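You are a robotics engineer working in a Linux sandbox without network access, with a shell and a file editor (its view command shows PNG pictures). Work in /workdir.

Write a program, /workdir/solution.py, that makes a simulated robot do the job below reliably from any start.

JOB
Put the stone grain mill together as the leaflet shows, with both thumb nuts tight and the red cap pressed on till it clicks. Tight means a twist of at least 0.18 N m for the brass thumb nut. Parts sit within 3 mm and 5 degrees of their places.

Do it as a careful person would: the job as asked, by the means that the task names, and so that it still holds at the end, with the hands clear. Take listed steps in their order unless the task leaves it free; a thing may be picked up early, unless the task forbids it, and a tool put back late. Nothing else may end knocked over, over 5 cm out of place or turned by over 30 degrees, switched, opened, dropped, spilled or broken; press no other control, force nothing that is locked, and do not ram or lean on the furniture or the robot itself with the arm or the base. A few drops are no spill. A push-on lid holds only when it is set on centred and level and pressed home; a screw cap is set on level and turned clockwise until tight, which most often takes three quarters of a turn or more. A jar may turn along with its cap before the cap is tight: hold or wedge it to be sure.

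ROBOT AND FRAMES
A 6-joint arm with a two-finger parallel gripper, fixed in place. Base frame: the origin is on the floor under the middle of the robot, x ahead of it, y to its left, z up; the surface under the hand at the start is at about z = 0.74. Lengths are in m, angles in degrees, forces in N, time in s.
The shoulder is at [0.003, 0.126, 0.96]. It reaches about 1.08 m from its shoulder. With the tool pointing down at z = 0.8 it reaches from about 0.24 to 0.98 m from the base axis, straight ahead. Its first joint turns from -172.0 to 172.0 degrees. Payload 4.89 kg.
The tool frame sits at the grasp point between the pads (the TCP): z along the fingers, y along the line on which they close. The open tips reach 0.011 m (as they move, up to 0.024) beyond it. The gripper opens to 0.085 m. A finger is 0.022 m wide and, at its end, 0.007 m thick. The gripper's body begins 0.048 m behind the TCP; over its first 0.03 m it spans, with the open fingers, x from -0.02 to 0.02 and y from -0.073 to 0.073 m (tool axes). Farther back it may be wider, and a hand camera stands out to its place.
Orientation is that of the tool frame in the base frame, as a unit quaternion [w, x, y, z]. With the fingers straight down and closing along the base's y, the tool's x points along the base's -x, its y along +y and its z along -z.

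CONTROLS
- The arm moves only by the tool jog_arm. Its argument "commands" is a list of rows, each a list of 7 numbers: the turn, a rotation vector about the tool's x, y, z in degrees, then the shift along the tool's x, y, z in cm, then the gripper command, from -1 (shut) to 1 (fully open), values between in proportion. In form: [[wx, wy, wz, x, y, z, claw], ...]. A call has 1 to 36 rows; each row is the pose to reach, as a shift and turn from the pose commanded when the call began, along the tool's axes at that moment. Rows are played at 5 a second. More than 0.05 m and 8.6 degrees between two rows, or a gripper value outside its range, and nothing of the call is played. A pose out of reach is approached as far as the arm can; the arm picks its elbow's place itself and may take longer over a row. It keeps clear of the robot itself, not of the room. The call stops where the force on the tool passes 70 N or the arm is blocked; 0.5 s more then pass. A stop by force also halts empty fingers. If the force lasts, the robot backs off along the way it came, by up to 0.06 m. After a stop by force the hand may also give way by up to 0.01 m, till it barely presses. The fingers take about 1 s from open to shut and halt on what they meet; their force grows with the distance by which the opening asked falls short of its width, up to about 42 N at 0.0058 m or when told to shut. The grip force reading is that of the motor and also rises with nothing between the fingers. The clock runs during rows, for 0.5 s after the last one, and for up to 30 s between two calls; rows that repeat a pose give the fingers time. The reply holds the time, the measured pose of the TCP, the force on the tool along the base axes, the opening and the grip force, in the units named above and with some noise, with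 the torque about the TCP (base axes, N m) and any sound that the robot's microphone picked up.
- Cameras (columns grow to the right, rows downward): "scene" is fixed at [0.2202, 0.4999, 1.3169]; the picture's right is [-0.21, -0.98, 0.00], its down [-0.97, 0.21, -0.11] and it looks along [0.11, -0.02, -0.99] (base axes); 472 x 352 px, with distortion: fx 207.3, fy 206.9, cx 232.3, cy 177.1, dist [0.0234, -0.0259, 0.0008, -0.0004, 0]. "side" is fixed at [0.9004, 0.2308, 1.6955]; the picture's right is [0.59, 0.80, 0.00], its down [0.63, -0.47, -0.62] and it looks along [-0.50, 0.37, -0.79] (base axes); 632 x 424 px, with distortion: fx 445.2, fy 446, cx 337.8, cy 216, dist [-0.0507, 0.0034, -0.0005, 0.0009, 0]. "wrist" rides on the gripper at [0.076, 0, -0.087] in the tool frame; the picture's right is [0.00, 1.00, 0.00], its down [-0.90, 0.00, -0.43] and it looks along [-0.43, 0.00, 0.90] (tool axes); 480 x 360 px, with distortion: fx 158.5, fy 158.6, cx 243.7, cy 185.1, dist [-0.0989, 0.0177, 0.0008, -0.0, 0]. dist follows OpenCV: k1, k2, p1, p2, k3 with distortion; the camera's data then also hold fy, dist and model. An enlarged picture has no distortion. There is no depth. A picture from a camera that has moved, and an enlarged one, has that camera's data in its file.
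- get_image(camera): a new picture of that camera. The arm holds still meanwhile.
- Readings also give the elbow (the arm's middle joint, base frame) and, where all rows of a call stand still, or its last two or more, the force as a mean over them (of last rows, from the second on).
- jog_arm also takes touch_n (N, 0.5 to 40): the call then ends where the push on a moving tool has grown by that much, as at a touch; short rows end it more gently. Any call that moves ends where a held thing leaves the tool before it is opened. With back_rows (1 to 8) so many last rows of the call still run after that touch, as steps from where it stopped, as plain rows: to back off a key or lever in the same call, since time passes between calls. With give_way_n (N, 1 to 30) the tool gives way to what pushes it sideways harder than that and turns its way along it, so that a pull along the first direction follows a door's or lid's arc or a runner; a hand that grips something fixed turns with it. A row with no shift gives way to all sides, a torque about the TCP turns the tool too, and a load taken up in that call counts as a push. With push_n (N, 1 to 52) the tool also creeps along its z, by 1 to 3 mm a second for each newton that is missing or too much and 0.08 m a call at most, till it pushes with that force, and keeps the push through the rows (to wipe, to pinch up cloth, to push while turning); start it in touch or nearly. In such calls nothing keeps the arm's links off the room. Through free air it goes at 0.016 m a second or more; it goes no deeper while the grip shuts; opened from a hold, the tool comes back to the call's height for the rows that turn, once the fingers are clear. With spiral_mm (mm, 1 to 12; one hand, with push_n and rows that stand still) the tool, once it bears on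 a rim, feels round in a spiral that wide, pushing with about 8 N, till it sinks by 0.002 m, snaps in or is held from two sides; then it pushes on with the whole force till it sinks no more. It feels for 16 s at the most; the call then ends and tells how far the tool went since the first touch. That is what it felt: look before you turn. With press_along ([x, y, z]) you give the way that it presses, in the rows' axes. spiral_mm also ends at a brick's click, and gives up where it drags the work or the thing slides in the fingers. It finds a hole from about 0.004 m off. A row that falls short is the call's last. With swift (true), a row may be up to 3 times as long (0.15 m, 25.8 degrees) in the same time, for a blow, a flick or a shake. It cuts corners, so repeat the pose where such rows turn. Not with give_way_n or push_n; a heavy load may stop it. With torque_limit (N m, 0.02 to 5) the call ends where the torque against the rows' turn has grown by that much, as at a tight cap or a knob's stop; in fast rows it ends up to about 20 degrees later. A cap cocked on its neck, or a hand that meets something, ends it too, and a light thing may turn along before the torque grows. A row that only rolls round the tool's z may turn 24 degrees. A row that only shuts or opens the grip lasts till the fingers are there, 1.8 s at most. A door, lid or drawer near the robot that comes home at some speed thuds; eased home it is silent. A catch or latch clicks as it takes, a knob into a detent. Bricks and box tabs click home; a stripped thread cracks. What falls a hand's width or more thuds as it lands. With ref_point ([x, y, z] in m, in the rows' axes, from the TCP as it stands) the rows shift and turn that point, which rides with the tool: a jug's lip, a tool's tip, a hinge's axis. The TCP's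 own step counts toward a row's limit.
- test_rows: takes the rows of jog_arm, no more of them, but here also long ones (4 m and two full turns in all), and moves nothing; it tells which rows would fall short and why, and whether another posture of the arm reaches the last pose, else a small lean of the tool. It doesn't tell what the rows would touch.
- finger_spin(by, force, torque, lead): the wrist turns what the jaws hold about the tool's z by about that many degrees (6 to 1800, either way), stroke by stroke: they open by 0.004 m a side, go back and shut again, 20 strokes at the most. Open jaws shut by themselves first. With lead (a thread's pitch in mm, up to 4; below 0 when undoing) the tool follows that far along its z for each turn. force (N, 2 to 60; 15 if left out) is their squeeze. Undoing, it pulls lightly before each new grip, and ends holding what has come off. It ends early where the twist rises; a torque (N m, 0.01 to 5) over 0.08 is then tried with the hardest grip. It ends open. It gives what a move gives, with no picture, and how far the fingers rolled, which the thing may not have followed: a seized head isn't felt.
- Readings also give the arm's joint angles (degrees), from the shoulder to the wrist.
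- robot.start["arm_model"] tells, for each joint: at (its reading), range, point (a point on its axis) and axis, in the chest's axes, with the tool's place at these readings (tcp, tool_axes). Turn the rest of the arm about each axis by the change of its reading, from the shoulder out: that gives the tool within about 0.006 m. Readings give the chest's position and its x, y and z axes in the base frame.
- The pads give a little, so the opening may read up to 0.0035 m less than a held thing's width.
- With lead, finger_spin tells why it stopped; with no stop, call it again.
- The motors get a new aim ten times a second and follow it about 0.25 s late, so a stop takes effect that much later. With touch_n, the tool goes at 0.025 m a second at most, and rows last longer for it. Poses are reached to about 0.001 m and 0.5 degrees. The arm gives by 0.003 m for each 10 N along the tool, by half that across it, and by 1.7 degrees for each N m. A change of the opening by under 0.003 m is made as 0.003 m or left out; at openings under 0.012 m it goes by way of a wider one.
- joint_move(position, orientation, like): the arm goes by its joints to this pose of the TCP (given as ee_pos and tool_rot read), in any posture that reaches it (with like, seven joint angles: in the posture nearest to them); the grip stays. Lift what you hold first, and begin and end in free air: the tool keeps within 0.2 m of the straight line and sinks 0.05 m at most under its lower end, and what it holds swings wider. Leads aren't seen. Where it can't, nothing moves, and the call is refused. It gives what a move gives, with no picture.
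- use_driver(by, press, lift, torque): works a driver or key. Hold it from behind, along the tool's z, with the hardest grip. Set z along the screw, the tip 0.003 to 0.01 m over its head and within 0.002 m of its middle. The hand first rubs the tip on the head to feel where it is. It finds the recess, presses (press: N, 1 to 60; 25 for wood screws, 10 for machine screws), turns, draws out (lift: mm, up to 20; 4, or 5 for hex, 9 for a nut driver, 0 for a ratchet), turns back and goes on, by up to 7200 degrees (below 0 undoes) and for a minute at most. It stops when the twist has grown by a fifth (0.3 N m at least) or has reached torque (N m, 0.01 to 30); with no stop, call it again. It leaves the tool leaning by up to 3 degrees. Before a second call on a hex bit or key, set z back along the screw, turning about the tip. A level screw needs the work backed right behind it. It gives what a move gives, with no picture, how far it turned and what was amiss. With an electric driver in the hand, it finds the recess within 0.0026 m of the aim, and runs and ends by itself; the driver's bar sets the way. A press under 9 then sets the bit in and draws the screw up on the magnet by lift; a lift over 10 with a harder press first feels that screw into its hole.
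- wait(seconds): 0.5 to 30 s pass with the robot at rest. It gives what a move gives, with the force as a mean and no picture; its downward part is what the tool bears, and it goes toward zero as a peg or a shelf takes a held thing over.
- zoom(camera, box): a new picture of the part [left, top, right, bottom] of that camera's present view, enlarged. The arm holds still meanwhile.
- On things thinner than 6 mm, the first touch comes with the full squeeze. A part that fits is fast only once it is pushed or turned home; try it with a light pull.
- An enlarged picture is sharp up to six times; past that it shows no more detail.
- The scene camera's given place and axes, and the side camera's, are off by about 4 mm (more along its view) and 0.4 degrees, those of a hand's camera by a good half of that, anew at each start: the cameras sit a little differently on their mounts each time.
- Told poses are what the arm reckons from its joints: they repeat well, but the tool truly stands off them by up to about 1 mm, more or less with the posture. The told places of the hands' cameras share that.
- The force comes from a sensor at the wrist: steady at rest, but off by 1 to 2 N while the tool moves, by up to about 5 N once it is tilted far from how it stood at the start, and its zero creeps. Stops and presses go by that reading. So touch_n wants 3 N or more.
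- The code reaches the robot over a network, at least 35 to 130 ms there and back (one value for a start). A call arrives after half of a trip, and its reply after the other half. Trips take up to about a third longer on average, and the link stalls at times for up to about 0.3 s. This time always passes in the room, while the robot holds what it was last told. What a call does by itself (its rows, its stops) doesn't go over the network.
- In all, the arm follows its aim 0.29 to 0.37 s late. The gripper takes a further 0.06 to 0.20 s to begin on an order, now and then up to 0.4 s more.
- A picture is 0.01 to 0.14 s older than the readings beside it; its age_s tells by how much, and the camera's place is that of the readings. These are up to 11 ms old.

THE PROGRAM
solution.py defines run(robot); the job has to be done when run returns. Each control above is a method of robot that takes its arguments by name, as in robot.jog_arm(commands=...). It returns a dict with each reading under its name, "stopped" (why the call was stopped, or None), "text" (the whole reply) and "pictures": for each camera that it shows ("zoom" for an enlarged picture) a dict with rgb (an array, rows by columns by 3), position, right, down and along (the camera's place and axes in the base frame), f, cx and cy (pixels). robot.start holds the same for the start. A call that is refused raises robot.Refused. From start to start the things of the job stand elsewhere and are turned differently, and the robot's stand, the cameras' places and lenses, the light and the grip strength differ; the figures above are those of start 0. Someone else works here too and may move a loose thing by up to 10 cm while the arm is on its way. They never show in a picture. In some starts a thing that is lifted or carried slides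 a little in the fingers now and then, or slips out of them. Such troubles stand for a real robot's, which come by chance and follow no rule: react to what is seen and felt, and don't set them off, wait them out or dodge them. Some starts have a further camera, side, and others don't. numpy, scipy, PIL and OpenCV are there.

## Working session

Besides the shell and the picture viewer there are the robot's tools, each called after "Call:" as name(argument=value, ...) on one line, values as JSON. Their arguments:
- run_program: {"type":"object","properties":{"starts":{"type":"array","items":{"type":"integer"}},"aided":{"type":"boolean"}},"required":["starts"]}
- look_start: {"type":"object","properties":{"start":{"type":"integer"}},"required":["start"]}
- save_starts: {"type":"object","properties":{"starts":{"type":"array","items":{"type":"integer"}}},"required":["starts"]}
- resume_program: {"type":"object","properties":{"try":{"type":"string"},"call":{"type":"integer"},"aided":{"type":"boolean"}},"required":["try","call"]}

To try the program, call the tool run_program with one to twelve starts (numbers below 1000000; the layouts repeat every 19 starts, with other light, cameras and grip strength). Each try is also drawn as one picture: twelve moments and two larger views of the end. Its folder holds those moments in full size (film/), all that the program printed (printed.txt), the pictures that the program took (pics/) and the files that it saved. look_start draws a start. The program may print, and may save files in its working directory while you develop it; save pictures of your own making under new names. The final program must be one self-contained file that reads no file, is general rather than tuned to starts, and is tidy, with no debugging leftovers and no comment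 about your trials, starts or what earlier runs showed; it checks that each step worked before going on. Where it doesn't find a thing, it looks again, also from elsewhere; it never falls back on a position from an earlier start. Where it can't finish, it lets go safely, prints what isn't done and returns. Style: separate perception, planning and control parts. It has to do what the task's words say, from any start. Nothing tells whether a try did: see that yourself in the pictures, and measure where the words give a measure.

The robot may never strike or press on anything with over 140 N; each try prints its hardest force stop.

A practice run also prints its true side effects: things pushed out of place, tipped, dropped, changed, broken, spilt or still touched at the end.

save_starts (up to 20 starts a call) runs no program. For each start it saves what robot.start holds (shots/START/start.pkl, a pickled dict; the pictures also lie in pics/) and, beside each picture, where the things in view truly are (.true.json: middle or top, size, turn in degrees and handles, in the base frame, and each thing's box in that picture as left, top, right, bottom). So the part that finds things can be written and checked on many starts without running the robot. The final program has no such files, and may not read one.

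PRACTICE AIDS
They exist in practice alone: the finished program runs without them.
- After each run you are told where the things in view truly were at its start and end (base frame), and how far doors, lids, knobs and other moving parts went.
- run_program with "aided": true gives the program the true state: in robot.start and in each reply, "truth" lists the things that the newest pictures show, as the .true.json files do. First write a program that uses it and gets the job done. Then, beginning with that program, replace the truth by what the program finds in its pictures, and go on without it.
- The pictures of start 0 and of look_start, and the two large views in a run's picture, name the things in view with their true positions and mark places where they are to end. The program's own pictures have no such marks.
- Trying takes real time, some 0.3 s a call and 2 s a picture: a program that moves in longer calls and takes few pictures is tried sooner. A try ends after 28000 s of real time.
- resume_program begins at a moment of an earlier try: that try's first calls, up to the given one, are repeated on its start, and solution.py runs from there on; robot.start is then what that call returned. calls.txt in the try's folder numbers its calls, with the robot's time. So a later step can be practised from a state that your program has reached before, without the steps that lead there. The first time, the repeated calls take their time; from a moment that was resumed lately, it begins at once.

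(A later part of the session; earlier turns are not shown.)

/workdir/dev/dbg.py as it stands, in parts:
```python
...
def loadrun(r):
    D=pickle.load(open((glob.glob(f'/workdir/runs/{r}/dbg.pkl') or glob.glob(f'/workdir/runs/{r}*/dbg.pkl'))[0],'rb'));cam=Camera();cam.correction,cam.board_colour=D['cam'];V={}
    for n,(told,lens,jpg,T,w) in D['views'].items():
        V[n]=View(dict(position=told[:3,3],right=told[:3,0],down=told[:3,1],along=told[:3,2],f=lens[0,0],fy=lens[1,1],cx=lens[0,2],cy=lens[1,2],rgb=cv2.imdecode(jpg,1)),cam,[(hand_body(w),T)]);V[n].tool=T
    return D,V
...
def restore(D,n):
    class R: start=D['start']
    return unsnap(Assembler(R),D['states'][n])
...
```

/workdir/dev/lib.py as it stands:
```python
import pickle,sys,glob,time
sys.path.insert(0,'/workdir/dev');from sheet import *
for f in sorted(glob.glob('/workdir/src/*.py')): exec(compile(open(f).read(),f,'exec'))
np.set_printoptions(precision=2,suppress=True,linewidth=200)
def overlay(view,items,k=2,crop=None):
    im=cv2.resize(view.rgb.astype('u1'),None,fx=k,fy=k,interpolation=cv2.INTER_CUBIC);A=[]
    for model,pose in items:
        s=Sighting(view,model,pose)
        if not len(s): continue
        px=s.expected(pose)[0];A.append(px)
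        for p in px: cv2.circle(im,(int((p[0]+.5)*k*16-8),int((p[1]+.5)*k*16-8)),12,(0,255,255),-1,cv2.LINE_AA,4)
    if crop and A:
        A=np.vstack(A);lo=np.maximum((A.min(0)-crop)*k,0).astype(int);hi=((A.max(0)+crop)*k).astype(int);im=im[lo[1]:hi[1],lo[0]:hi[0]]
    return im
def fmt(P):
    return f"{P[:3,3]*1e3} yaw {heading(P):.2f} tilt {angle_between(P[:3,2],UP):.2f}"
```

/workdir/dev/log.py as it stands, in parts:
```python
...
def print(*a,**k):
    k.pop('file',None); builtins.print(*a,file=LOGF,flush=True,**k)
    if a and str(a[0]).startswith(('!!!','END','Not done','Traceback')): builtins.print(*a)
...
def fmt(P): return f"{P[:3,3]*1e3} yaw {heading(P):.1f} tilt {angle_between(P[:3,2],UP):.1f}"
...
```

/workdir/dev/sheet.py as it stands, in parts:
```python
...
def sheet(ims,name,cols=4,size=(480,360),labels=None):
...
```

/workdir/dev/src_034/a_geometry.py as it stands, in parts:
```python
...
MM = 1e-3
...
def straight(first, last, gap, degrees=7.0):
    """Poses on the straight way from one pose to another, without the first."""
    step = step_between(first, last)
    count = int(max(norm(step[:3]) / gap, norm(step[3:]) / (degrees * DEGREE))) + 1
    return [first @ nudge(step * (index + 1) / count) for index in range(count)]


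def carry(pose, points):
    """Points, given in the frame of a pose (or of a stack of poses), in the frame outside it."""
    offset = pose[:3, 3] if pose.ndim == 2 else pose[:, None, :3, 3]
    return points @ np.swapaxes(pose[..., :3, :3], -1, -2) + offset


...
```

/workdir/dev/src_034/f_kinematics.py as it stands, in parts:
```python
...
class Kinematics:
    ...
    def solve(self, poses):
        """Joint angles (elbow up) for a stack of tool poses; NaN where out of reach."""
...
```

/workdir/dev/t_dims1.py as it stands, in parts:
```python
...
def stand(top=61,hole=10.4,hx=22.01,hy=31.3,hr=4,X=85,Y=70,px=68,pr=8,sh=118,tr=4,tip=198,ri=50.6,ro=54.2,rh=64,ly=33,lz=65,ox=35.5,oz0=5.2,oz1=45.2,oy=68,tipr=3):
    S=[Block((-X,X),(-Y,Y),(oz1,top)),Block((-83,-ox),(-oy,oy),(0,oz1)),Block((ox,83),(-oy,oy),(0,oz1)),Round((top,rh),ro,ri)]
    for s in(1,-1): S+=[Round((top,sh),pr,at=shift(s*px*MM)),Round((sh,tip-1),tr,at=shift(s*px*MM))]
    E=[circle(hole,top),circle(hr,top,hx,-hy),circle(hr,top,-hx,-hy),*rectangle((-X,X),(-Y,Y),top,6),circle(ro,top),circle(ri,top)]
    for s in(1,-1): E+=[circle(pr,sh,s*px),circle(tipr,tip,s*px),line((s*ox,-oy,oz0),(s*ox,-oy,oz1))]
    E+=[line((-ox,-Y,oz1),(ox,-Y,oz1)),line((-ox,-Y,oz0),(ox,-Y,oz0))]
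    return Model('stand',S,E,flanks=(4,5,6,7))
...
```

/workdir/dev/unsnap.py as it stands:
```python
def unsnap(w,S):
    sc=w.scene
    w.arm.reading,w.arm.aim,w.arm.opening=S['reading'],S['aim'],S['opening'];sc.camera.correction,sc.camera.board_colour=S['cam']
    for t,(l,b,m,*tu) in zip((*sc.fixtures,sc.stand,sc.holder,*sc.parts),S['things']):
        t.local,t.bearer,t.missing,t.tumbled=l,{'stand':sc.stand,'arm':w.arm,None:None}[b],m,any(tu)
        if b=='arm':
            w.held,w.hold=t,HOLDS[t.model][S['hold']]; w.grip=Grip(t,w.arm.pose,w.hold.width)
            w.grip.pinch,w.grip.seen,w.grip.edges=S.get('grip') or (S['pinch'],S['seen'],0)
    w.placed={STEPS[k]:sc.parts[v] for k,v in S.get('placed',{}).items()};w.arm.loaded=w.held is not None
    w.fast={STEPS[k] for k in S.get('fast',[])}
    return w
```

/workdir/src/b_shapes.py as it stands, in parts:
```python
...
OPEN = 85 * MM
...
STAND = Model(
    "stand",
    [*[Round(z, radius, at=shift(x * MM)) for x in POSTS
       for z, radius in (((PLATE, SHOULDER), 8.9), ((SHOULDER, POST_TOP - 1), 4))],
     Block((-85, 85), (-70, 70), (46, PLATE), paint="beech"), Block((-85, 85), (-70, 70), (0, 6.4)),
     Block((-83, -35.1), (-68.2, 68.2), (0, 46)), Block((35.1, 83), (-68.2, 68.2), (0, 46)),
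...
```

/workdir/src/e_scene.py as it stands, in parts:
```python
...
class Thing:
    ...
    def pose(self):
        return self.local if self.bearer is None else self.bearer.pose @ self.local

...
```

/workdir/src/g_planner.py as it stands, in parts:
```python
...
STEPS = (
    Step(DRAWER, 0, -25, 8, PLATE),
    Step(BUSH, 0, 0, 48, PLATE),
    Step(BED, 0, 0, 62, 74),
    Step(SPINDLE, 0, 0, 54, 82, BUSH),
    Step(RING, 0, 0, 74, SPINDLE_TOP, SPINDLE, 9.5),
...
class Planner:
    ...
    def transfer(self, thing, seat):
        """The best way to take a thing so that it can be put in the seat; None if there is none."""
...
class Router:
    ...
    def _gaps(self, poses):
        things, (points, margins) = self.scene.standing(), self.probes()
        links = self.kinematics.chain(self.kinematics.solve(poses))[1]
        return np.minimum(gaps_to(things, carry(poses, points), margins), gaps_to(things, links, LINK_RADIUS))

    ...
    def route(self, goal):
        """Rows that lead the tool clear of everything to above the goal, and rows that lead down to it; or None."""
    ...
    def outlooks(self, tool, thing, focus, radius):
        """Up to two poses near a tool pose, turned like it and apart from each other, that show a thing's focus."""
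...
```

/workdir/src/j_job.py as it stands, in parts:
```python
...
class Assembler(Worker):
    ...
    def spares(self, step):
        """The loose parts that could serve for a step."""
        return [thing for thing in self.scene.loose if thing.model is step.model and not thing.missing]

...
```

View /workdir/runs/035_start142/film.png

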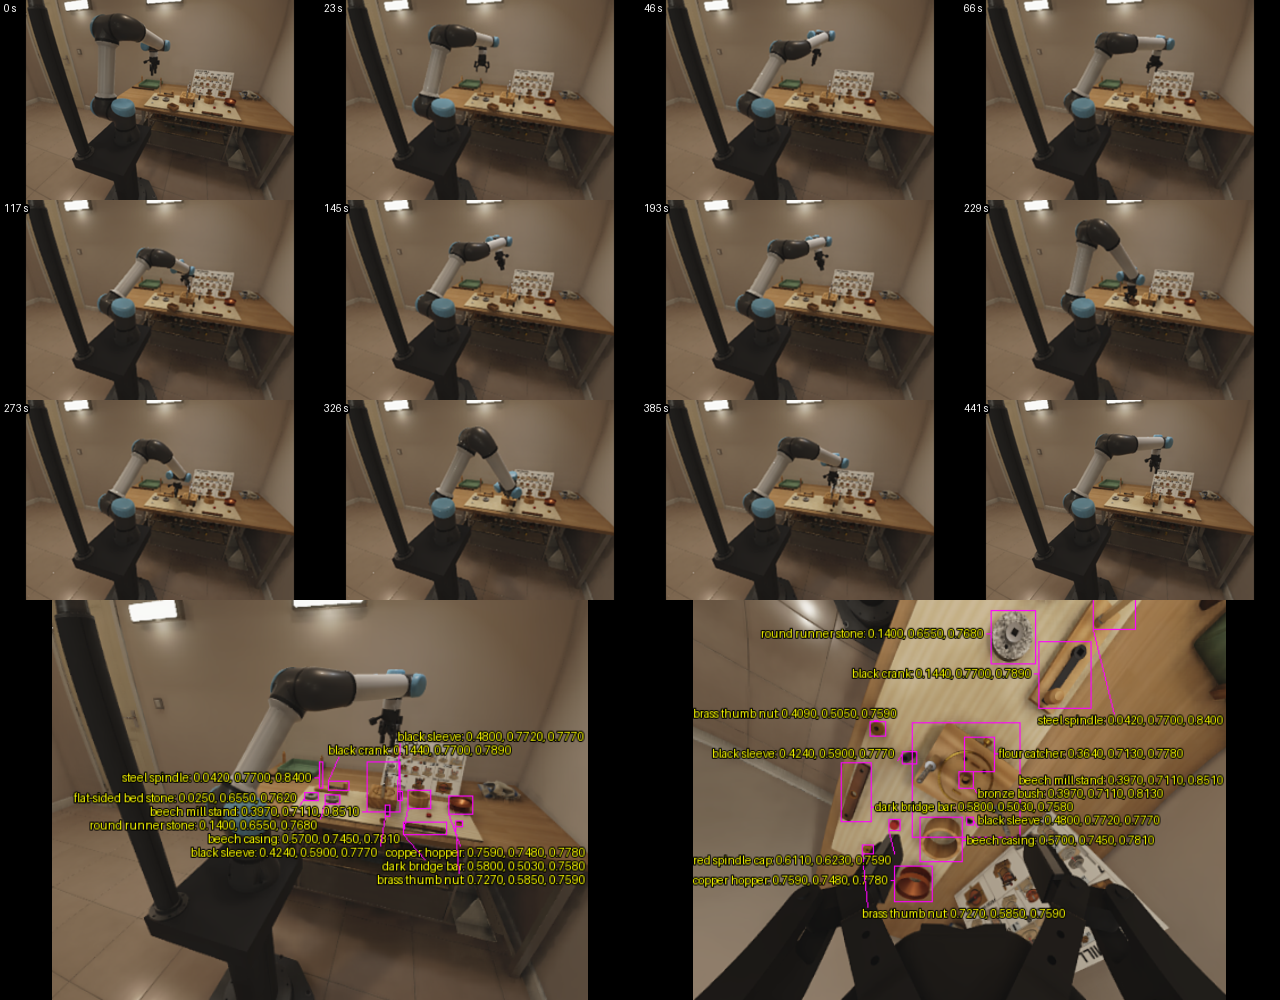

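```bash
cd /workdir; sed -n '8,59p' runs/035_start142/log.txt | cut -c1-190; sed -n 158,175p runs/035_start142/calls.txt; python3 - <<'E'
exec(open('/workdir/dev/dbg.py').read().split("if __name__")[0])
D,V=loadrun('035_start142'); print(list(D['states']))
w=restore(D,164); sc=w.scene; pl=w.planner; st=STEPS[2]
seat=pl.seat(st); th=w.spares(st)[0]; tr=pl.transfer(th,seat)
above=seat.way[-1]@tr.give; focus=carry(sc.stand.pose,st.focus)
O=w.router.outlooks(above,sc.stand,focus,st.radius)
print('start',fmt(w.arm.pose),w.arm.reading.get('joint angles'))
for g in O:
    fl,de=w.router.route(g)
    print('goal',fmt(g))
    for nm,rows in (('fl',fl),('de',de)):
        for r in rows: print(nm,fmt(r),w.kinematics.solve(r[None])[0], w.router._gaps(r[None]).min()*1e3)
    w.arm.reading=dict(w.arm.reading); w.arm.reading['ee_pos']=g[:3,3]; w.arm.reading['tool_rot']=np.roll(Rotation.from_matrix(g[:3,:3]).as_quat(),1)
E
cat src/f_kinematics.py
```

```text
   stand found [369.56 708.01  98.76] yaw -102.2 tilt 0.1 cpu 3 [([0.37, 0.708, 0.851], 0)]
    see stand #57 e0.71 p0.82 s0.99 d[ 0.14  0.31  0.02  0.    0.08 -0.01]
    review stand e0.73 p0.88 s0.53
find_missing ['stand'] #65
   stand found [377.88 693.83  98.83] yaw -94.8 tilt 0.1 cpu 2 [([0.378, 0.694, 0.851], 0)]
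    see stand #78 e0.79 p0.78 s0.40 d[-0.38  0.13  0.64 -0.01 -0.01 -0.06]
pick ['flour catcher'] #78 t=207
    see flour catcher #83 e0.62 p0.70 s0.78 d[-0.2   0.15  0.22  0.32  0.24 -0.18]
    see flour catcher #90 e0.57 p0.56 s0.62 d[-0.01  0.99 -0.24  1.12  0.47  0.13]
    in hand  d [-0.36 -0.02  0.11 -0.2  -0.98 -0.02] true-believed [-0.14 -0.07 -0.33] tilt 0/1.2
  held flour catcher hold 0 w 68.0 lean -0 F [ 0.2  -0.6  -0.13]
place ['flour catcher'] #91 t=229
    review stand enan p0.71 s0.01
    see flour catcher #95 e0.57 p0.55 s0.62 d[-0.11  0.74 -0.6  -0.02  0.2   0.13]
    see flour catcher #95 e0.57 p0.55 s0.62 d[-0.1   0.03 -0.06 -0.14 -0.04  0.02]
    in hand  d [-0.28  0.09  0.09 -0.15 -0.06 -0.09] true-believed [ 0.57 -0.05 -0.53] tilt 1/0.5
  trim err [-0.89  0.68 -0.33] [0.19 0.22 0.19]
inspect ['flour catcher'] #105 t=261
    see stand #110 e0.76 p0.77 s0.37 d[ 0.09  0.05  0.6  -0.02 -0.03  0.06]
    see flour catcher #110 e0.59 p0.41 s0.51 d[ 0.04 -0.9  -0.08  0.01 -0.02  0.16]
  INSPECT flour catcher [  0.02 -37.89  -0.08   0.01  -0.02   0.16]
  TRUE flour catcher [  0.3 -72.2  26. ] foot 8 yaw 0.0 tilt 0 | stand [0.378, 0.694, 0.851] -95.0
push_drawer ['flour catcher'] #110 t=265
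inspect ['flour catcher'] #116 t=282
    see stand #121 e0.68 p0.66 s0.26 d[-0.22  0.26  0.29  0.03 -0.02  0.04]
    see flour catcher #121 e0.55 p0.38 s0.22 d[ 0.3   0.7  -0.03 -0.02  0.    0.01]
  INSPECT flour catcher [ 0.29  0.75 -0.04 -0.02  0.    0.01]
  TRUE flour catcher [ -0.  -34.1  26. ] foot 8 yaw 0.0 tilt 0 | stand [0.378, 0.694, 0.851] -95.0
do ['bronze bush'] #121 t=286
    see stand #129 e0.76 p0.77 s0.90 d[ 0.11 -0.37  0.56 -0.   -0.02 -0.05]
pick ['bronze bush'] #129 t=307
    see bronze bush #134 e0.78 p0.51 s0.78 d[ 0.2   0.7   1.03  0.07 -0.04 -4.77]
    review stand e0.69 p0.82 s0.60
    see bronze bush #143 e0.78 p0.52 s0.69 d[-0.15  0.07 -0.66 -0.11 -0.11  0.02]
    in hand  d [ 0.24  0.08  0.03  0.04  0.12 -0.01] true-believed [0.04 0.28 0.35] tilt 0/0.2
  held bronze bush hold 0 w 28.0 lean 32 F [-1.19 -0.82 -2.  ]
place ['bronze bush'] #144 t=340
    review stand e0.67 p0.67 s0.75
    see bronze bush #148 e0.79 p0.55 s0.69 d[ 0.15 -0.07 -0.62 -0.16 -0.3  -0.01]
    see bronze bush #148 e0.79 p0.55 s0.69 d[ 0.03 -0.05  0.   -0.04 -0.05 -0.  ]
    in hand  d [-0.01 -0.04  0.02  0.05 -0.12  0.  ] true-believed [-0.03 -0.19 -0.07] tilt 0/0.1
  trim err [ 0.09 -0.36 -0.45] [-0.01 -0.08 -0.09]
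    #151 jog_ar [5] touch at[ 0.06 -0.   47.85] F=[-1.06  0.76  3.14] T=[-0.18  0.05  0.13] w=28.0 
  LOWER bronze bush gap -0.2 in stand [ 0.06 -0.   47.85] yaw 100.1 tilt 0.1 F [-1.06  0.76  3.14]
inspect ['bronze bush'] #153 t=363
    see stand #158 e0.71 p0.76 s0.72 d[-0.27  0.05  0.43  0.    0.    0.02]
    see bronze bush #158 e0.80 p0.61 s0.79 d[ 0.09 -0.3   0.57  0.05 -0.02 -0.09]
  INSPECT bronze bush [ 0.27  0.14  0.57  0.01  0.05 -0.02]
  TRUE bronze bush [-0. -0. 61.] foot 48 yaw 96.0 tilt 0 | stand [0.378, 0.694, 0.851] -95.0
do ['bed stone'] #158 t=367
  SHORT 162 8 [-0.34  3.26 -1.68 -0.27 -0.31 -0.51] t: 375.4 | ee_pos: [0.3766, 0.6972, 0.9351] | tool_rot: [0.002, -0.265, 0.964, 0.003] | ft_force: [4.5, 5.4, 0.0] | mean force: [3.92, 5.0
    #163 jog_ar [10] touch at F=[ 3.5  3.  -2.5] T=[-0.01  0.14  0.21] w=84.8 
158 366.7 s zoom
159 370.2 s jog_arm
160 372.9 s jog_arm
161 373.0 s zoom
162 375.4 s jog_arm
163 376.7 s jog_arm
164 378.7 s jog_arm
165 381.1 s jog_arm
166 381.2 s zoom
167 383.5 s jog_arm
168 385.2 s jog_arm
169 387.1 s jog_arm
170 389.5 s jog_arm
171 389.6 s zoom
172 392.0 s jog_arm
173 393.6 s jog_arm
174 395.5 s jog_arm
175 397.9 s jog_arm
[31, 45, 65, 78, 91, 105, 116, 121, 129, 144, 153, 158, 164, 169, 174, 179, 184, 189, 194, 'end']
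start [375.1 696.3 977.3] yaw -149.84 tilt 179.74 [55.6, 38.8, 0.0, 61.9, 100.9, 90.2, 25.4]
goal [377.95 749.22 905.75] yaw -149.77 tilt 180.00
fl [376.65 710.23 960.34] yaw -149.82 tilt 179.81 [ 56.06  41.4   59.87 101.46  90.05  25.88] 10.0
fl [377.65 723.72 942.75] yaw -149.80 tilt 179.87 [ 56.55  43.99  57.95 102.07  90.03  26.35] 10.0
fl [378.08 736.72 924.54] yaw -149.78 tilt 179.93 [ 57.04  46.57  56.04 102.67  90.02  26.82] 10.0
fl [377.95 749.22 905.75] yaw -149.77 tilt 180.00 [ 57.53  49.16  54.12 103.28  90.    27.29] 9.303776634283889
goal [377.95 694.22 870.75] yaw -149.77 tilt 180.00
fl [378.04 749.36 919.36] yaw -149.77 tilt 180.00 [ 57.53  48.69  52.94 101.63  90.    27.29] 10.0
fl [377.95 749.22 933.01] yaw -149.77 tilt 180.00 [57.53 48.23 51.75 99.99 90.   27.29] 10.0
fl [377.95 749.22 933.01] yaw -149.77 tilt 180.00 [57.53 48.23 51.75 99.99 90.   27.29] 10.0
fl [378.98 731.69 933.53] yaw -149.77 tilt 180.00 [ 56.78  45.61  56.41 102.02  90.    26.55] 10.0
fl [378.99 713.33 933.54] yaw -149.77 tilt 180.00 [ 56.03  42.99  61.06 104.05  90.    25.8 ] 10.0
fl [377.95 694.22 933.01] yaw -149.77 tilt 180.00 [ 55.28  40.37  65.71 106.09  90.    25.05] 10.0
de [378.38 694.84 912.13] yaw -149.77 tilt 180.00 [ 55.28  41.39  67.13 108.53  90.    25.05] 10.0
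de [378.38 694.84 891.36] yaw -149.77 tilt 180.00 [ 55.28  42.42  68.55 110.97  90.    25.05] 10.0
de [377.95 694.22 870.75] yaw -149.77 tilt 180.00 [ 55.28  43.44  69.97 113.41  90.    25.05] 10.0
# ======================================================================================
# Planning: the arm's joints and what the arm has to keep clear of
# ======================================================================================

class Kinematics:
    """The arm's joints: the base turn, three parallel joints, and the two joints of the wrist."""

    COMFORT = np.array([[-100, 118], [-50, 100], [14, 152], [45, 225], [25, 155], [-168, 168]])
    # The robot's mast stands behind the arm: base turns, and how far the upper arm may lean back at them.
    MAST = (20, 26, 70, 100, 118), (-50, -13, -12, -3, 5)

    def __init__(self, start):
        model = start["arm_model"]
        used = [0, 1, 3, 4, 5, 6]
        points, axes = np.array(model["point"])[used], np.array(model["axis"])[used]
        self.root = points[0] + np.array(start["chest position"])
        self.upper, self.fore = norm(np.cross(np.diff(points[1:4], axis=0), axes[1]), axis=1)
        self.wrist = abs((points[5] - points[4]) @ axes[4])
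        self.aside = (points[4] - points[0]) @ axes[1]
        self.tool = (np.array(model["tcp"]) - points[4]) @ axes[5]

    @staticmethod
    def _axes(base):
        zero = np.zeros_like(base)
        return np.stack([np.cos(base), np.sin(base), zero], -1), np.stack([-np.sin(base), np.cos(base), zero], -1)

    def chain(self, joints):
        """Tool poses, and points along the forearm and wrist, for rows of joint angles."""
        base, lift, elbow, pitch, swing, roll = np.transpose(joints) * DEGREE
        out, side = self._axes(base)

        def leaning(angle):
            return np.sin(angle)[:, None] * out + np.cos(angle)[:, None] * UP

        links = [self.root + self.upper * leaning(lift) + share * self.fore * leaning(lift + elbow)
                 for share in np.linspace(0, 1, 7)]
        links += [links[-1] + share * self.aside * side for share in (0.5, 1, 1.2)]
        link = leaning(lift + elbow - pitch + np.pi / 2)
        links += [links[-2] + share * self.wrist * link for share in (0.5, 1)]
        z = np.cos(swing)[:, None] * side + np.sin(swing)[:, None] * leaning(lift + elbow - pitch + np.pi)
        x = -np.cos(roll)[:, None] * link - np.sin(roll)[:, None] * np.cross(z, link)
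        poses = np.tile(SAME, (len(base), 1, 1))
        poses[:, :3] = np.stack([x, np.cross(z, x), z, links[-1] + self.tool * z], -1)
        return poses, np.stack(links, 1)

    def solve(self, poses):
        """Joint angles (elbow up) for a stack of tool poses; NaN where out of reach."""
        poses = np.asarray(poses)
        x, z = poses[:, :3, 0], poses[:, :3, 2]
        centre = poses[:, :3, 3] - self.tool * z - self.root
        with np.errstate(invalid="ignore"):
            base = np.arctan2(centre[:, 1], centre[:, 0]) - np.arcsin(self.aside / norm(centre[:, :2], axis=1))
            out, side = self._axes(base)
            swing = np.arccos(np.sum(z * side, axis=1))
            slope = np.pi / 2 - np.arctan2(np.sum(z * out, axis=1), -z[:, 2])
            link = np.sin(slope)[:, None] * out + np.cos(slope)[:, None] * UP
            centre = centre - self.wrist * link
            ahead, above = np.sum(centre * out, axis=1), centre[:, 2]
            squares = ahead ** 2 + above ** 2 - self.upper ** 2 - self.fore ** 2
            elbow = np.arccos(squares / (2 * self.upper * self.fore))
        lift = np.arctan2(ahead, above) - np.arctan2(self.fore * np.sin(elbow), self.upper + self.fore * np.cos(elbow))
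        roll = np.arctan2(-np.sum(x * np.cross(z, link), axis=1), -np.sum(x * link, axis=1))
        return np.stack([base, lift, elbow, lift + elbow + np.pi / 2 - slope, swing, roll], -1) / DEGREE

    def strain(self, joints):
        """A cost for each row of joint angles: small in the middle of their ranges, infinite outside."""
        base, lift, elbow, pitch = joints.T[:4]
        tucked = 152 - 0.7 * (lift + elbow - pitch - 30) - elbow
        slack = np.c_[np.minimum(joints - self.COMFORT[:, 0], self.COMFORT[:, 1] - joints),
                      2 * (lift - np.interp(base, *self.MAST)), 2 * tucked]
        cost = 0.5 * np.sum(np.maximum(1 - slack / 20, 0) ** 2, axis=1)
        return np.where((slack >= 0).all(axis=1), cost, np.inf)

    def sweep(self, first, last):
        """Tool poses, close enough to be rows of a move, as the joints turn evenly from one pose to another,
        but for the upper arm leaning forward where it passes the mast."""
        ends = self.solve([first, last])
        count = int(np.abs(ends[1] - ends[0]).max() / 7) + 1
        while True:
            joints = np.linspace(*ends, count + 1)
            lean = np.maximum(np.interp(joints[:, 0], *self.MAST) + 0.5 - joints[:, 1], 0)
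            joints[:, [1, 3]] += np.maximum(lean - np.linspace(lean[0], lean[-1], count + 1), 0)[:, None]
            poses = self.chain(joints)[0]
            steps = np.array([step_between(*pair) for pair in zip(poses, poses[1:])])
            excess = max(norm(steps[:, :3], axis=1).max() / 0.025, norm(steps[:, 3:], axis=1).max() / (7.5 * DEGREE))
            if excess <= 1:
                return list(poses[1:])
            count = int(count * excess) + 1


AMPLE, LINK_RADIUS = 10 * MM, 65 * MM


def gaps_to(things, points, margins):
    """For each set of points and each thing: how far the points stay beyond their margins, up to AMPLE."""
    gaps = np.full((len(points), len(things)), AMPLE)
    matters = np.max(margins) + AMPLE
    spread = components(SAME, points)
    low, high = spread.min(axis=2).T - matters, spread.max(axis=2).T + matters
    for index, (body, pose) in enumerate(solids_of(things)):
        middle, half = carry(pose, body.middle), np.abs(pose[:3, :3]) @ (body.high - body.middle)
        near = ((low < middle + half) & (high > middle - half)).all(axis=1)
        if near.any():
            gaps[near, index] = np.minimum((body.distance(points[near], matters, pose) - margins).min(axis=1), AMPLE)
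    return gaps


@lru_cache(maxsize=100)
def hand_probes(opening):
    """Points on the hand, denser towards the fingertips, and the margin that each has to keep."""
    body = hand_body(opening)
    fine, coarse = body.skin(4 * MM), body.skin(11 * MM)
    points = np.vstack([fine[fine[:, 2] > 0], coarse[coarse[:, 2] <= 0]])
    return points, 0.5 * MM + 0.03 * (body.high[2] - points[:, 2] - 10 * MM).clip(0)
```

```bash
cd /workdir; python3 - <<'E'
exec(open('/workdir/dev/dbg.py').read().split("if __name__")[0])
D,V=loadrun('035_start142')
w=restore(D,164); sc=w.scene
ns=[155,157,158,161,166,171]; ns=[n for n in ns if n in V]
sheet([overlay(V[k],[(STAND,sc.stand.pose)]) for k in ns],'/workdir/m1.png',cols=3,size=(600,450),labels=ns)
for k in ns: print(k,fmt(V[k].tool))
E
grep -h -B3 "isn't where it was\|aren't where" runs/03[145]*/log.txt | grep -v "^--" | cut -c1-110 | head -90
```

```text
155 [436.7 694.  897.5] yaw -174.40 tilt 148.19
157 [382.4 694.1 897.8] yaw -174.40 tilt 148.19
158 [382.4 694.1 897.8] yaw -174.40 tilt 148.19
161 [381.  749.5 906.5] yaw -149.73 tilt 179.64
166 [377.9 748.6 905.5] yaw -149.84 tilt 179.74
171 [377.5 749.5 905.8] yaw -149.40 tilt 179.74
    review stand e0.63 p0.78 s0.61
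    review sleeve e0.16 p0.23 s0.85
  review missing ['sleeve']
!!! SETBACK things aren't where they were #295
    see stand #505 e0.68 p0.63 s0.48 d[-0.07 -0.05  0.17  0.02  0.04  0.15]
pick ['sleeve'] #505 t=1112
    see sleeve #509 e0.18 p0.46 s0.99 d[ -0.2    5.33  -6.12   0.97  -2.78 -12.02]
!!! SETBACK the sleeve isn't where it was #509
    see stand #535 e0.73 p0.55 s0.51 d[ 0.44  0.09 -0.04  0.   -0.11 -0.06]
pick ['sleeve'] #535 t=1175
    see sleeve #539 e0.14 p0.46 s1.14 d[-3.02 -0.11  0.04 -1.11  1.24  6.35]
!!! SETBACK the sleeve isn't where it was #539
    see stand #565 e0.73 p0.53 s0.51 d[-0.32  0.03  0.13  0.   -0.13 -0.02]
pick ['sleeve'] #565 t=1237
    see sleeve #569 e0.19 p0.66 s0.70 d[ -4.46   4.88 -28.     2.43  -1.72  -4.58]
!!! SETBACK the sleeve isn't where it was #569
    see stand #595 e0.72 p0.54 s0.51 d[-0.11  0.05 -0.09  0.01 -0.12  0.02]
pick ['sleeve'] #595 t=1300
    see sleeve #599 e0.18 p0.66 s0.74 d[  0.46   5.88 -26.77   5.43 -14.66   0.55]
!!! SETBACK the sleeve isn't where it was #599
pick ['sleeve'] #625 t=1362
    see sleeve #629 e0.16 p0.48 s1.23 d[-3.8  -4.21  1.1  -0.72  1.51  6.45]
    improved sleeve e0.21 p0.48 s1.07 d[-0.89  3.51 -4.24 -0.74  0.47  1.46]
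!!! SETBACK the sleeve isn't where it was #629
pick ['sleeve'] #655 t=1423
    see sleeve #659 e0.19 p0.59 s0.87 d[ -6.45   1.81 -21.66   1.01   2.17  -0.14]
    improved sleeve e0.24 p0.62 s0.54 d[-1.55  2.23 -9.41  1.98 -0.49  1.53]
!!! SETBACK the sleeve isn't where it was #659
    see stand #685 e0.72 p0.54 s0.51 d[-0.55 -0.02 -0.02  0.01 -0.12 -0.01]
pick ['sleeve'] #685 t=1485
    see sleeve #689 e0.18 p0.66 s0.72 d[ -5.13   3.99 -26.95   2.38  -2.86  -9.33]
!!! SETBACK the sleeve isn't where it was #689
    see stand #715 e0.73 p0.57 s0.51 d[-0.19  0.01 -0.22 -0.   -0.13  0.01]
pick ['sleeve'] #715 t=1548
    see sleeve #719 e0.20 p0.64 s0.78 d[ -5.1    3.51 -26.43   3.8   -4.52 -10.15]
Not done: sleeve, bridge bar, thumb nut, thumb nut, crank, red cap; the sleeve isn't where it was.
!!! SETBACK the sleeve isn't where it was #719
pick ['thumb nut'] #758 t=2086
    see thumb nut #763 e0.16 p0.04 s1.11 d[-1.07  0.55 -4.26 -0.09 -0.08 -0.01]
    see thumb nut #763 e0.14 p0.07 s0.78 d[-0.05  0.5  -0.74 -0.05 -2.17 -0.15]
!!! SETBACK the thumb nut isn't where it was #763
    see thumb nut #803 e0.09 p0.02 s1.07 d[-0.9  -3.95  8.12 -0.08  2.82  0.19]
    improved thumb nut e0.18 p0.03 s1.05 d[-0.11 -2.99 -0.1  -1.61  0.58 -0.14]
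    see thumb nut #803 e0.10 p0.08 s0.78 d[-0.19  0.28 -0.42 -0.11 -1.63 -0.15]
Not done: thumb nut, crank, red cap; the thumb nut isn't where it was.
!!! SETBACK the thumb nut isn't where it was #803
    see stand #36 e0.79 p0.84 s0.57 d[-0.02  0.14  0.43  0.02  0.02  0.09]
pick ['flour catcher'] #36 t=103
    see flour catcher #40 e0.42 p0.43 s0.82 d[-0.64  0.35 -1.8  -1.11 -0.33 -0.14]
!!! SETBACK the flour catcher isn't where it was #40
    see thumb nut #609 e0.26 p0.41 s1.10 d[ 0.02 -4.73  0.35 -0.41  0.36  0.08]
    improved thumb nut e0.36 p0.35 s1.11 d[ -0.86  -2.23   0.37   0.26   2.3  -11.37]
    see thumb nut #609 e0.22 p0.49 s0.81 d[ 0.15  0.36 -0.26 -0.38 -1.05 -0.22]
!!! SETBACK the thumb nut isn't where it was #609
    see stand #150 e0.72 p0.83 s0.68 d[-0.01  0.1   0.06 -0.06  0.03  0.  ]
pick ['bed stone'] #150 t=338
    see bed stone #155 e0.40 p0.35 s0.77 d[ 0.44 -0.32 -0.48 -0.03 -0.    0.04]
!!! SETBACK the bed stone isn't where it was #155
    see stand #74 e0.78 p0.79 s0.64 d[-0.34  0.09  0.37 -0.01 -0.01 -0.15]
pick ['flour catcher'] #74 t=228
    see flour catcher #78 e0.32 p0.40 s0.84 d[ 0.49 -0.01  1.73  0.6   0.2  -0.5 ]
!!! SETBACK the flour catcher isn't where it was #78
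pick ['bronze bush'] #178 t=420
    see bronze bush #185 e0.38 p0.48 s1.12 d[ 1.67  0.74  0.47  0.46  0.04 13.2 ]
    see bronze bush #185 e0.21 p0.47 s0.79 d[-0.51  0.01 -0.02  0.01 -0.06 -0.42]
!!! SETBACK the bronze bush isn't where it was #185
pick ['bronze bush'] #193 t=488
    see bronze bush #199 e0.38 p0.52 s1.12 d[-0.03 -0.56  0.81 -0.12  0.73 -5.85]
    see bronze bush #199 e0.23 p0.53 s0.79 d[ 0.36 -0.29 -0.8  -0.27 -1.99 18.38]
!!! SETBACK the bronze bush isn't where it was #199
    see bronze bush #211 e0.35 p0.47 s1.14 d[ -0.2   -0.62   0.92  -0.14   1.82 -11.46]
    improved bronze bush e0.37 p0.51 s1.00 d[-0.25 -0.85  3.85  1.32  2.37  5.67]
    see bronze bush #211 e0.19 p0.50 s0.80 d[-0.21  0.14 -0.1   0.2  -0.38  3.11]
!!! SETBACK the bronze bush isn't where it was #211
pick ['bronze bush'] #218 t=605
    see bronze bush #224 e0.39 p0.51 s1.12 d[-0.43 -0.58  0.83 -0.44  0.99 -6.59]
    see bronze bush #224 e0.23 p0.53 s0.79 d[ 0.37 -0.17 -1.08 -0.23 -2.13 15.33]
!!! SETBACK the bronze bush isn't where it was #224
pick ['bronze bush'] #257 t=788
    see bronze bush #261 e0.38 p0.53 s1.14 d[ 0.97  0.18 -0.24 -0.33  0.1  -1.36]
    see bronze bush #261 e0.31 p0.52 s0.79 d[ 0.46 -0.21 -0.11 -0.03 -1.36 12.68]
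Not done: bronze bush, bed stone, spindle, white ring, runner stone, casing, hopper, sleeve, sleeve, bridge ba
!!! SETBACK the bronze bush isn't where it was #261
    see bridge bar #471 e0.74 p0.58 s0.69 d[-0.3  -0.37 -1.58 -0.09  0.3  -0.04]
    review sleeve e0.22 p0.40 s1.12
  review missing ['sleeve']
!!! SETBACK things aren't where they were #474
    see stand #415 e0.67 p0.62 s0.59 d[ 0.41 -0.01  0.23 -0.05  0.05  0.18]
pick ['sleeve'] #415 t=905
    see sleeve #420 e0.23 p0.08 s1.29 d[-1.15  6.25  0.18 -0.92  0.15 13.18]
```

View /workdir/m1.png

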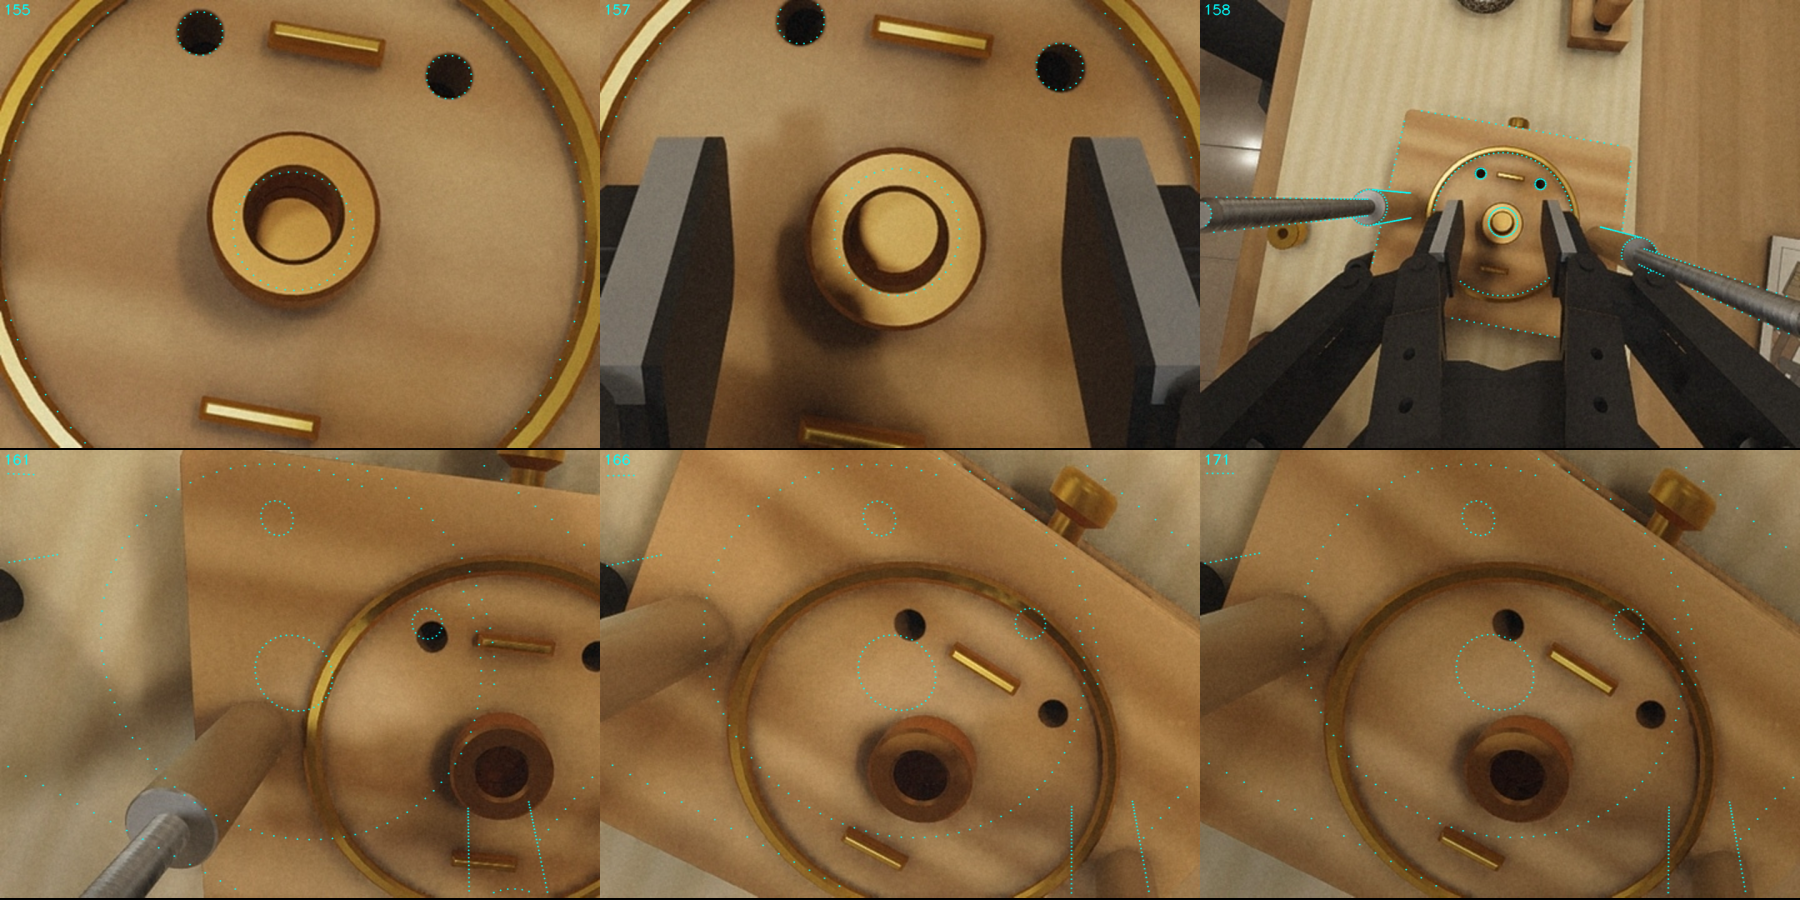

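```bash
cd /workdir; cat > /tmp/t11.py <<'E'
exec(open('/workdir/dev/dbg.py').read().split("if __name__")[0])
D,V=loadrun('035_start142')
w=restore(D,158); sc=w.scene; pl=w.planner; st=STEPS[2]
print('gap before opening',w.router._gaps(w.arm.pose[None]).min()*1e3,w.arm.width)
w.arm.reading=dict(w.arm.reading); w.arm.reading['grip_width']=OPEN
print('gap open',w.router._gaps(w.arm.pose[None]).min()*1e3)
seat=pl.seat(st); th=w.spares(st)[0]; tr=pl.transfer(th,seat)
above=seat.way[-1]@tr.give; focus=carry(sc.stand.pose,st.focus)
O=w.router.outlooks(above,sc.stand,focus,st.radius)
print('start',fmt(w.arm.pose))
for g in O[:1]:
    t0=time.time();fl,de=w.router.route(g);print(time.time()-t0)
    print('goal',fmt(g)); last=w.arm.pose
    for nm,rows in (('fl',fl),('de',de)):
        for r in rows:
            print(nm,fmt(r), '%.1f'%(w.router._gaps(r[None]).min()*1e3), w.router._gaps(np.array(straight(last,r,4*MM))).min(axis=1)*1e3); last=r
E
python3 /tmp/t11.py
```

```text
gap before opening 4.03651810440495 0.0368
gap open -4.367474980593063
start [382.4 694.1 897.8] yaw -174.40 tilt 148.19
0.006067514419555664
goal [377.95 749.22 905.75] yaw -149.77 tilt 180.00
fl [381.32 701.73 894.31] yaw -169.35 tilt 153.38 -2.8 [-2.74 -3.98 -2.79]
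fl [380.69 710.17 892.61] yaw -164.80 tilt 158.63 -4.8 [-4.6  -2.96 -4.77]
fl [380.27 719.31 892.84] yaw -160.65 tilt 163.93 -3.9 [-4.1  -3.84 -3.95]
fl [379.83 728.98 895.07] yaw -156.80 tilt 169.27 -3.0 [-3.38 -3.62 -3.04]
fl [379.12 739.02 899.37] yaw -153.19 tilt 174.63 1.1 [-4.41 -2.49  1.13]
fl [377.95 749.22 905.75] yaw -149.77 tilt 180.00 9.3 [4.   5.7  7.52 9.3 ]
```

```bash
cd /workdir; grep -n "" runs/035_start152/log.txt | awk '/do \[.thumb nut/{f=1} f' | grep -v "see stand\|review" | cut -c1-230 | head -75
```

```text
262:do ['thumb nut'] #462 t=978
264:pick ['thumb nut'] #468 t=985
265:    see thumb nut #473 e0.62 p0.75 s0.79 d[-0.1   0.75 -0.43  0.04  0.23 -4.26]
267:    see thumb nut #480 e0.58 p0.61 s0.78 d[ 1.69 -0.01 -1.4  -0.43 -3.5  -0.01]
268:    in hand  d [-0.24  0.11  0.01  0.24 -0.05 -0.  ] true-believed [ 0.35  0.11 -0.57] tilt 0/0.1
269:  held thumb nut hold 0 w 27.1 lean 0 F [-0.01 -0.2  -0.02]
270:place ['thumb nut'] #481 t=1010
272:    see thumb nut #484 e0.57 p0.58 s0.77 d[ 2.01  0.04 -2.22 -0.3  -3.24 -0.03]
273:    see thumb nut #484 e0.58 p0.57 s0.77 d[ 0.01  0.04 -0.02  0.2   0.67 -0.  ]
274:    in hand  d [-0.04 -0.02  0.04  0.11  0.15 -0.  ] true-believed [-0.04  0.23 -0.21] tilt 0/0.1
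275:  trim err [-0.64  0.42  0.3 ] [-0.14  0.16  0.21]
276:    #489 jog_ar [5] touch at[ 68.24  -0.11 191.7 ] F=[0.1 0.  1.8] T=[ 0.01 -0.06  0.  ] w=27.1 
277:  LOWER thumb nut gap 0.2 in stand [ 68.24  -0.11 191.7 ] yaw 169.8 tilt 0.2 F [0.1 0.  1.8]
278:inspect ['thumb nut'] #491 t=1027
280:    see thumb nut #496 e0.71 p0.74 s0.79 d[-0.58  0.24  0.65 -0.23  0.33 -0.01]
281:  INSPECT thumb nut [ 0.58 -0.31  8.15  0.17 -0.36 -0.22]
282:  TRUE brass thumb nut [ 68.1   0.6 199. ] foot 191 yaw -23.0 tilt 0 | stand [0.369, 0.494, 0.851] 177.0
283:spin_nut ['thumb nut'] #496 t=1031
284:    #503 finger [1800, 25, 1.25, 0.28] None at F=[-0.02  0.32  0.76] T=[-0.03 -0.03  0.01] w=41.6 
285:      tool z 217.16517564936944 ['fingers rolled: 990.0']
286:inspect ['thumb nut'] #504 t=1112
288:    see thumb nut #509 e0.69 p0.67 s0.79 d[ 0.02  0.08 -4.06  0.5   0.19 -0.02]
289:  INSPECT thumb nut [-0.02 -0.14  4.1  -0.53 -0.1  -0.23]
290:  TRUE brass thumb nut [ 68.1   0.6 195. ] foot 188 yaw -292.0 tilt 0 | stand [0.369, 0.494, 0.851] 177.0
291:spin_nut ['thumb nut'] #509 t=1116
292:    #513 finger [1800, 25, 1.25, 0.28] None at F=[-0.41  0.31  0.7 ] T=[-0.1  -0.07  0.  ] w=41.6 
293:      tool z 214.16517564936944 ['fingers rolled: 900.0']
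294:inspect ['thumb nut'] #514 t=1190
296:    see thumb nut #519 e0.71 p0.64 s0.79 d[ 0.06  0.28 -2.7   0.42  0.3   0.08]
297:  INSPECT thumb nut [-0.08 -0.33  1.39 -0.47 -0.22 -0.13]
298:  TRUE brass thumb nut [ 68.1   0.6 192. ] foot 185 yaw -111.0 tilt 0 | stand [0.369, 0.494, 0.851] 177.0
299:spin_nut ['thumb nut'] #519 t=1194
300:    #526 finger [1800, 25, 1.25, 0.28] None at F=[-0.05  0.23  0.51] T=[-0.07  0.03  0.  ] w=41.6 
301:      tool z 213.06517564936945 ['fingers rolled: 449.0']
302:inspect ['thumb nut'] #527 t=1270
304:    see thumb nut #532 e0.71 p0.73 s0.78 d[ 0.1  -0.05 -1.66  0.08  0.12 -0.09]
305:  INSPECT thumb nut [-0.08  0.05 -0.27 -0.1  -0.1  -0.3 ]
306:  TRUE brass thumb nut [ 68.1   0.6 191. ] foot 184 yaw -41.0 tilt 0 | stand [0.369, 0.494, 0.851] 177.0
307:spin_nut ['thumb nut'] #532 t=1275
308:    #537 finger [1800, 25, 1.25, 0.28] None at F=[0.28 0.18 0.41] T=[-0.05 -0.02  0.02] w=42.1 
309:      tool z 211.06517564936945 ['fingers rolled: 760.0']
310:inspect ['thumb nut'] #538 t=1347
312:    see thumb nut #543 e0.71 p0.66 s0.78 d[-0.01  0.16  0.5   0.09  0.47 -0.18]
313:  INSPECT thumb nut [ 0.04 -0.19  0.23 -0.17 -0.45 -0.39]
314:  TRUE brass thumb nut [ 68.1   0.6 191. ] foot 184 yaw -44.0 tilt 0 | stand [0.369, 0.494, 0.851] 177.0
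315:spin_nut ['thumb nut'] #543 t=1351
316:    #550 finger [1800, 25, 1.25, 0.28] None at F=[ 0.15 -0.05  0.44] T=[0.01 0.01 0.  ] w=41.6 
317:      tool z 210.96517564936946 ['fingers rolled: 900.0']
318:inspect ['thumb nut'] #551 t=1434
320:    see thumb nut #556 e0.70 p0.68 s0.78 d[-0.   -0.01 -0.46  0.2   0.14 -0.55]
321:  INSPECT thumb nut [ 0.02 -0.02 -0.23 -0.22 -0.1  -0.76]
322:  TRUE brass thumb nut [ 68.1  -0.4 191. ] foot 184 yaw -46.0 tilt 0 | stand [0.369, 0.494, 0.851] 177.0
323:spin_nut ['thumb nut'] #556 t=1438
324:    #561 finger [1800, 25, 1.25, 0.28] None at F=[-0.03 -0.27  0.82] T=[-0.03 -0.03  0.  ] w=41.6 
325:      tool z 210.96517564936946 ['fingers rolled: 720.0']
326:inspect ['thumb nut'] #562 t=1508
328:    see thumb nut #567 e0.71 p0.68 s0.79 d[-0.03 -0.22 -0.26 -0.04  0.1  -0.26]
329:  INSPECT thumb nut [ 0.08  0.22 -0.48  0.02 -0.1  -0.47]
330:  TRUE brass thumb nut [ 68.1  -0.4 191. ] foot 184 yaw -48.0 tilt 0 | stand [0.369, 0.494, 0.851] 177.0
331:spin_nut ['thumb nut'] #567 t=1512
332:    #573 finger [1800, 25, 1.25, 0.28] None at F=[-0.19 -0.24  0.48] T=[ 0.03 -0.1   0.02] w=41.6 
333:      tool z 211.06517564936945 ['fingers rolled: 777.0']
334:inspect ['thumb nut'] #574 t=1602
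336:    see thumb nut #579 e0.69 p0.71 s0.78 d[-0.11  0.1   0.35  0.17  0.82 -0.21]
337:  INSPECT thumb nut [ 0.2  -0.16 -0.13 -0.31 -0.78 -0.42]
338:  TRUE brass thumb nut [ 68.1  -0.4 191. ] foot 184 yaw -50.0 tilt 0 | stand [0.369, 0.494, 0.851] 177.0
339:spin_nut ['thumb nut'] #579 t=1606
340:    #586 finger [1800, 25, 1.25, 0.28] None at F=[ 0.21 -0.11  0.58] T=[0.   0.   0.02] w=41.6 
341:      tool z 212.06517564936945 ['fingers rolled: 661.0']
342:!!! SETBACK the thumb nut doesn't go home #587
343:do ['thumb nut'] #588 t=1681
344:inspect ['thumb nut'] #588 t=1681
346:    see thumb nut #593 e0.72 p0.71 s0.78 d[-0.14  0.   -0.01  0.34  0.8  -0.12]
347:  INSPECT thumb nut [ 0.23 -0.09 -0.13 -0.48 -0.73 -0.33]
348:  TRUE brass thumb nut [ 68.1  -0.4 191. ] foot 184 yaw -51.0 tilt 0 | stand [0.369, 0.494, 0.851] 177.0
```

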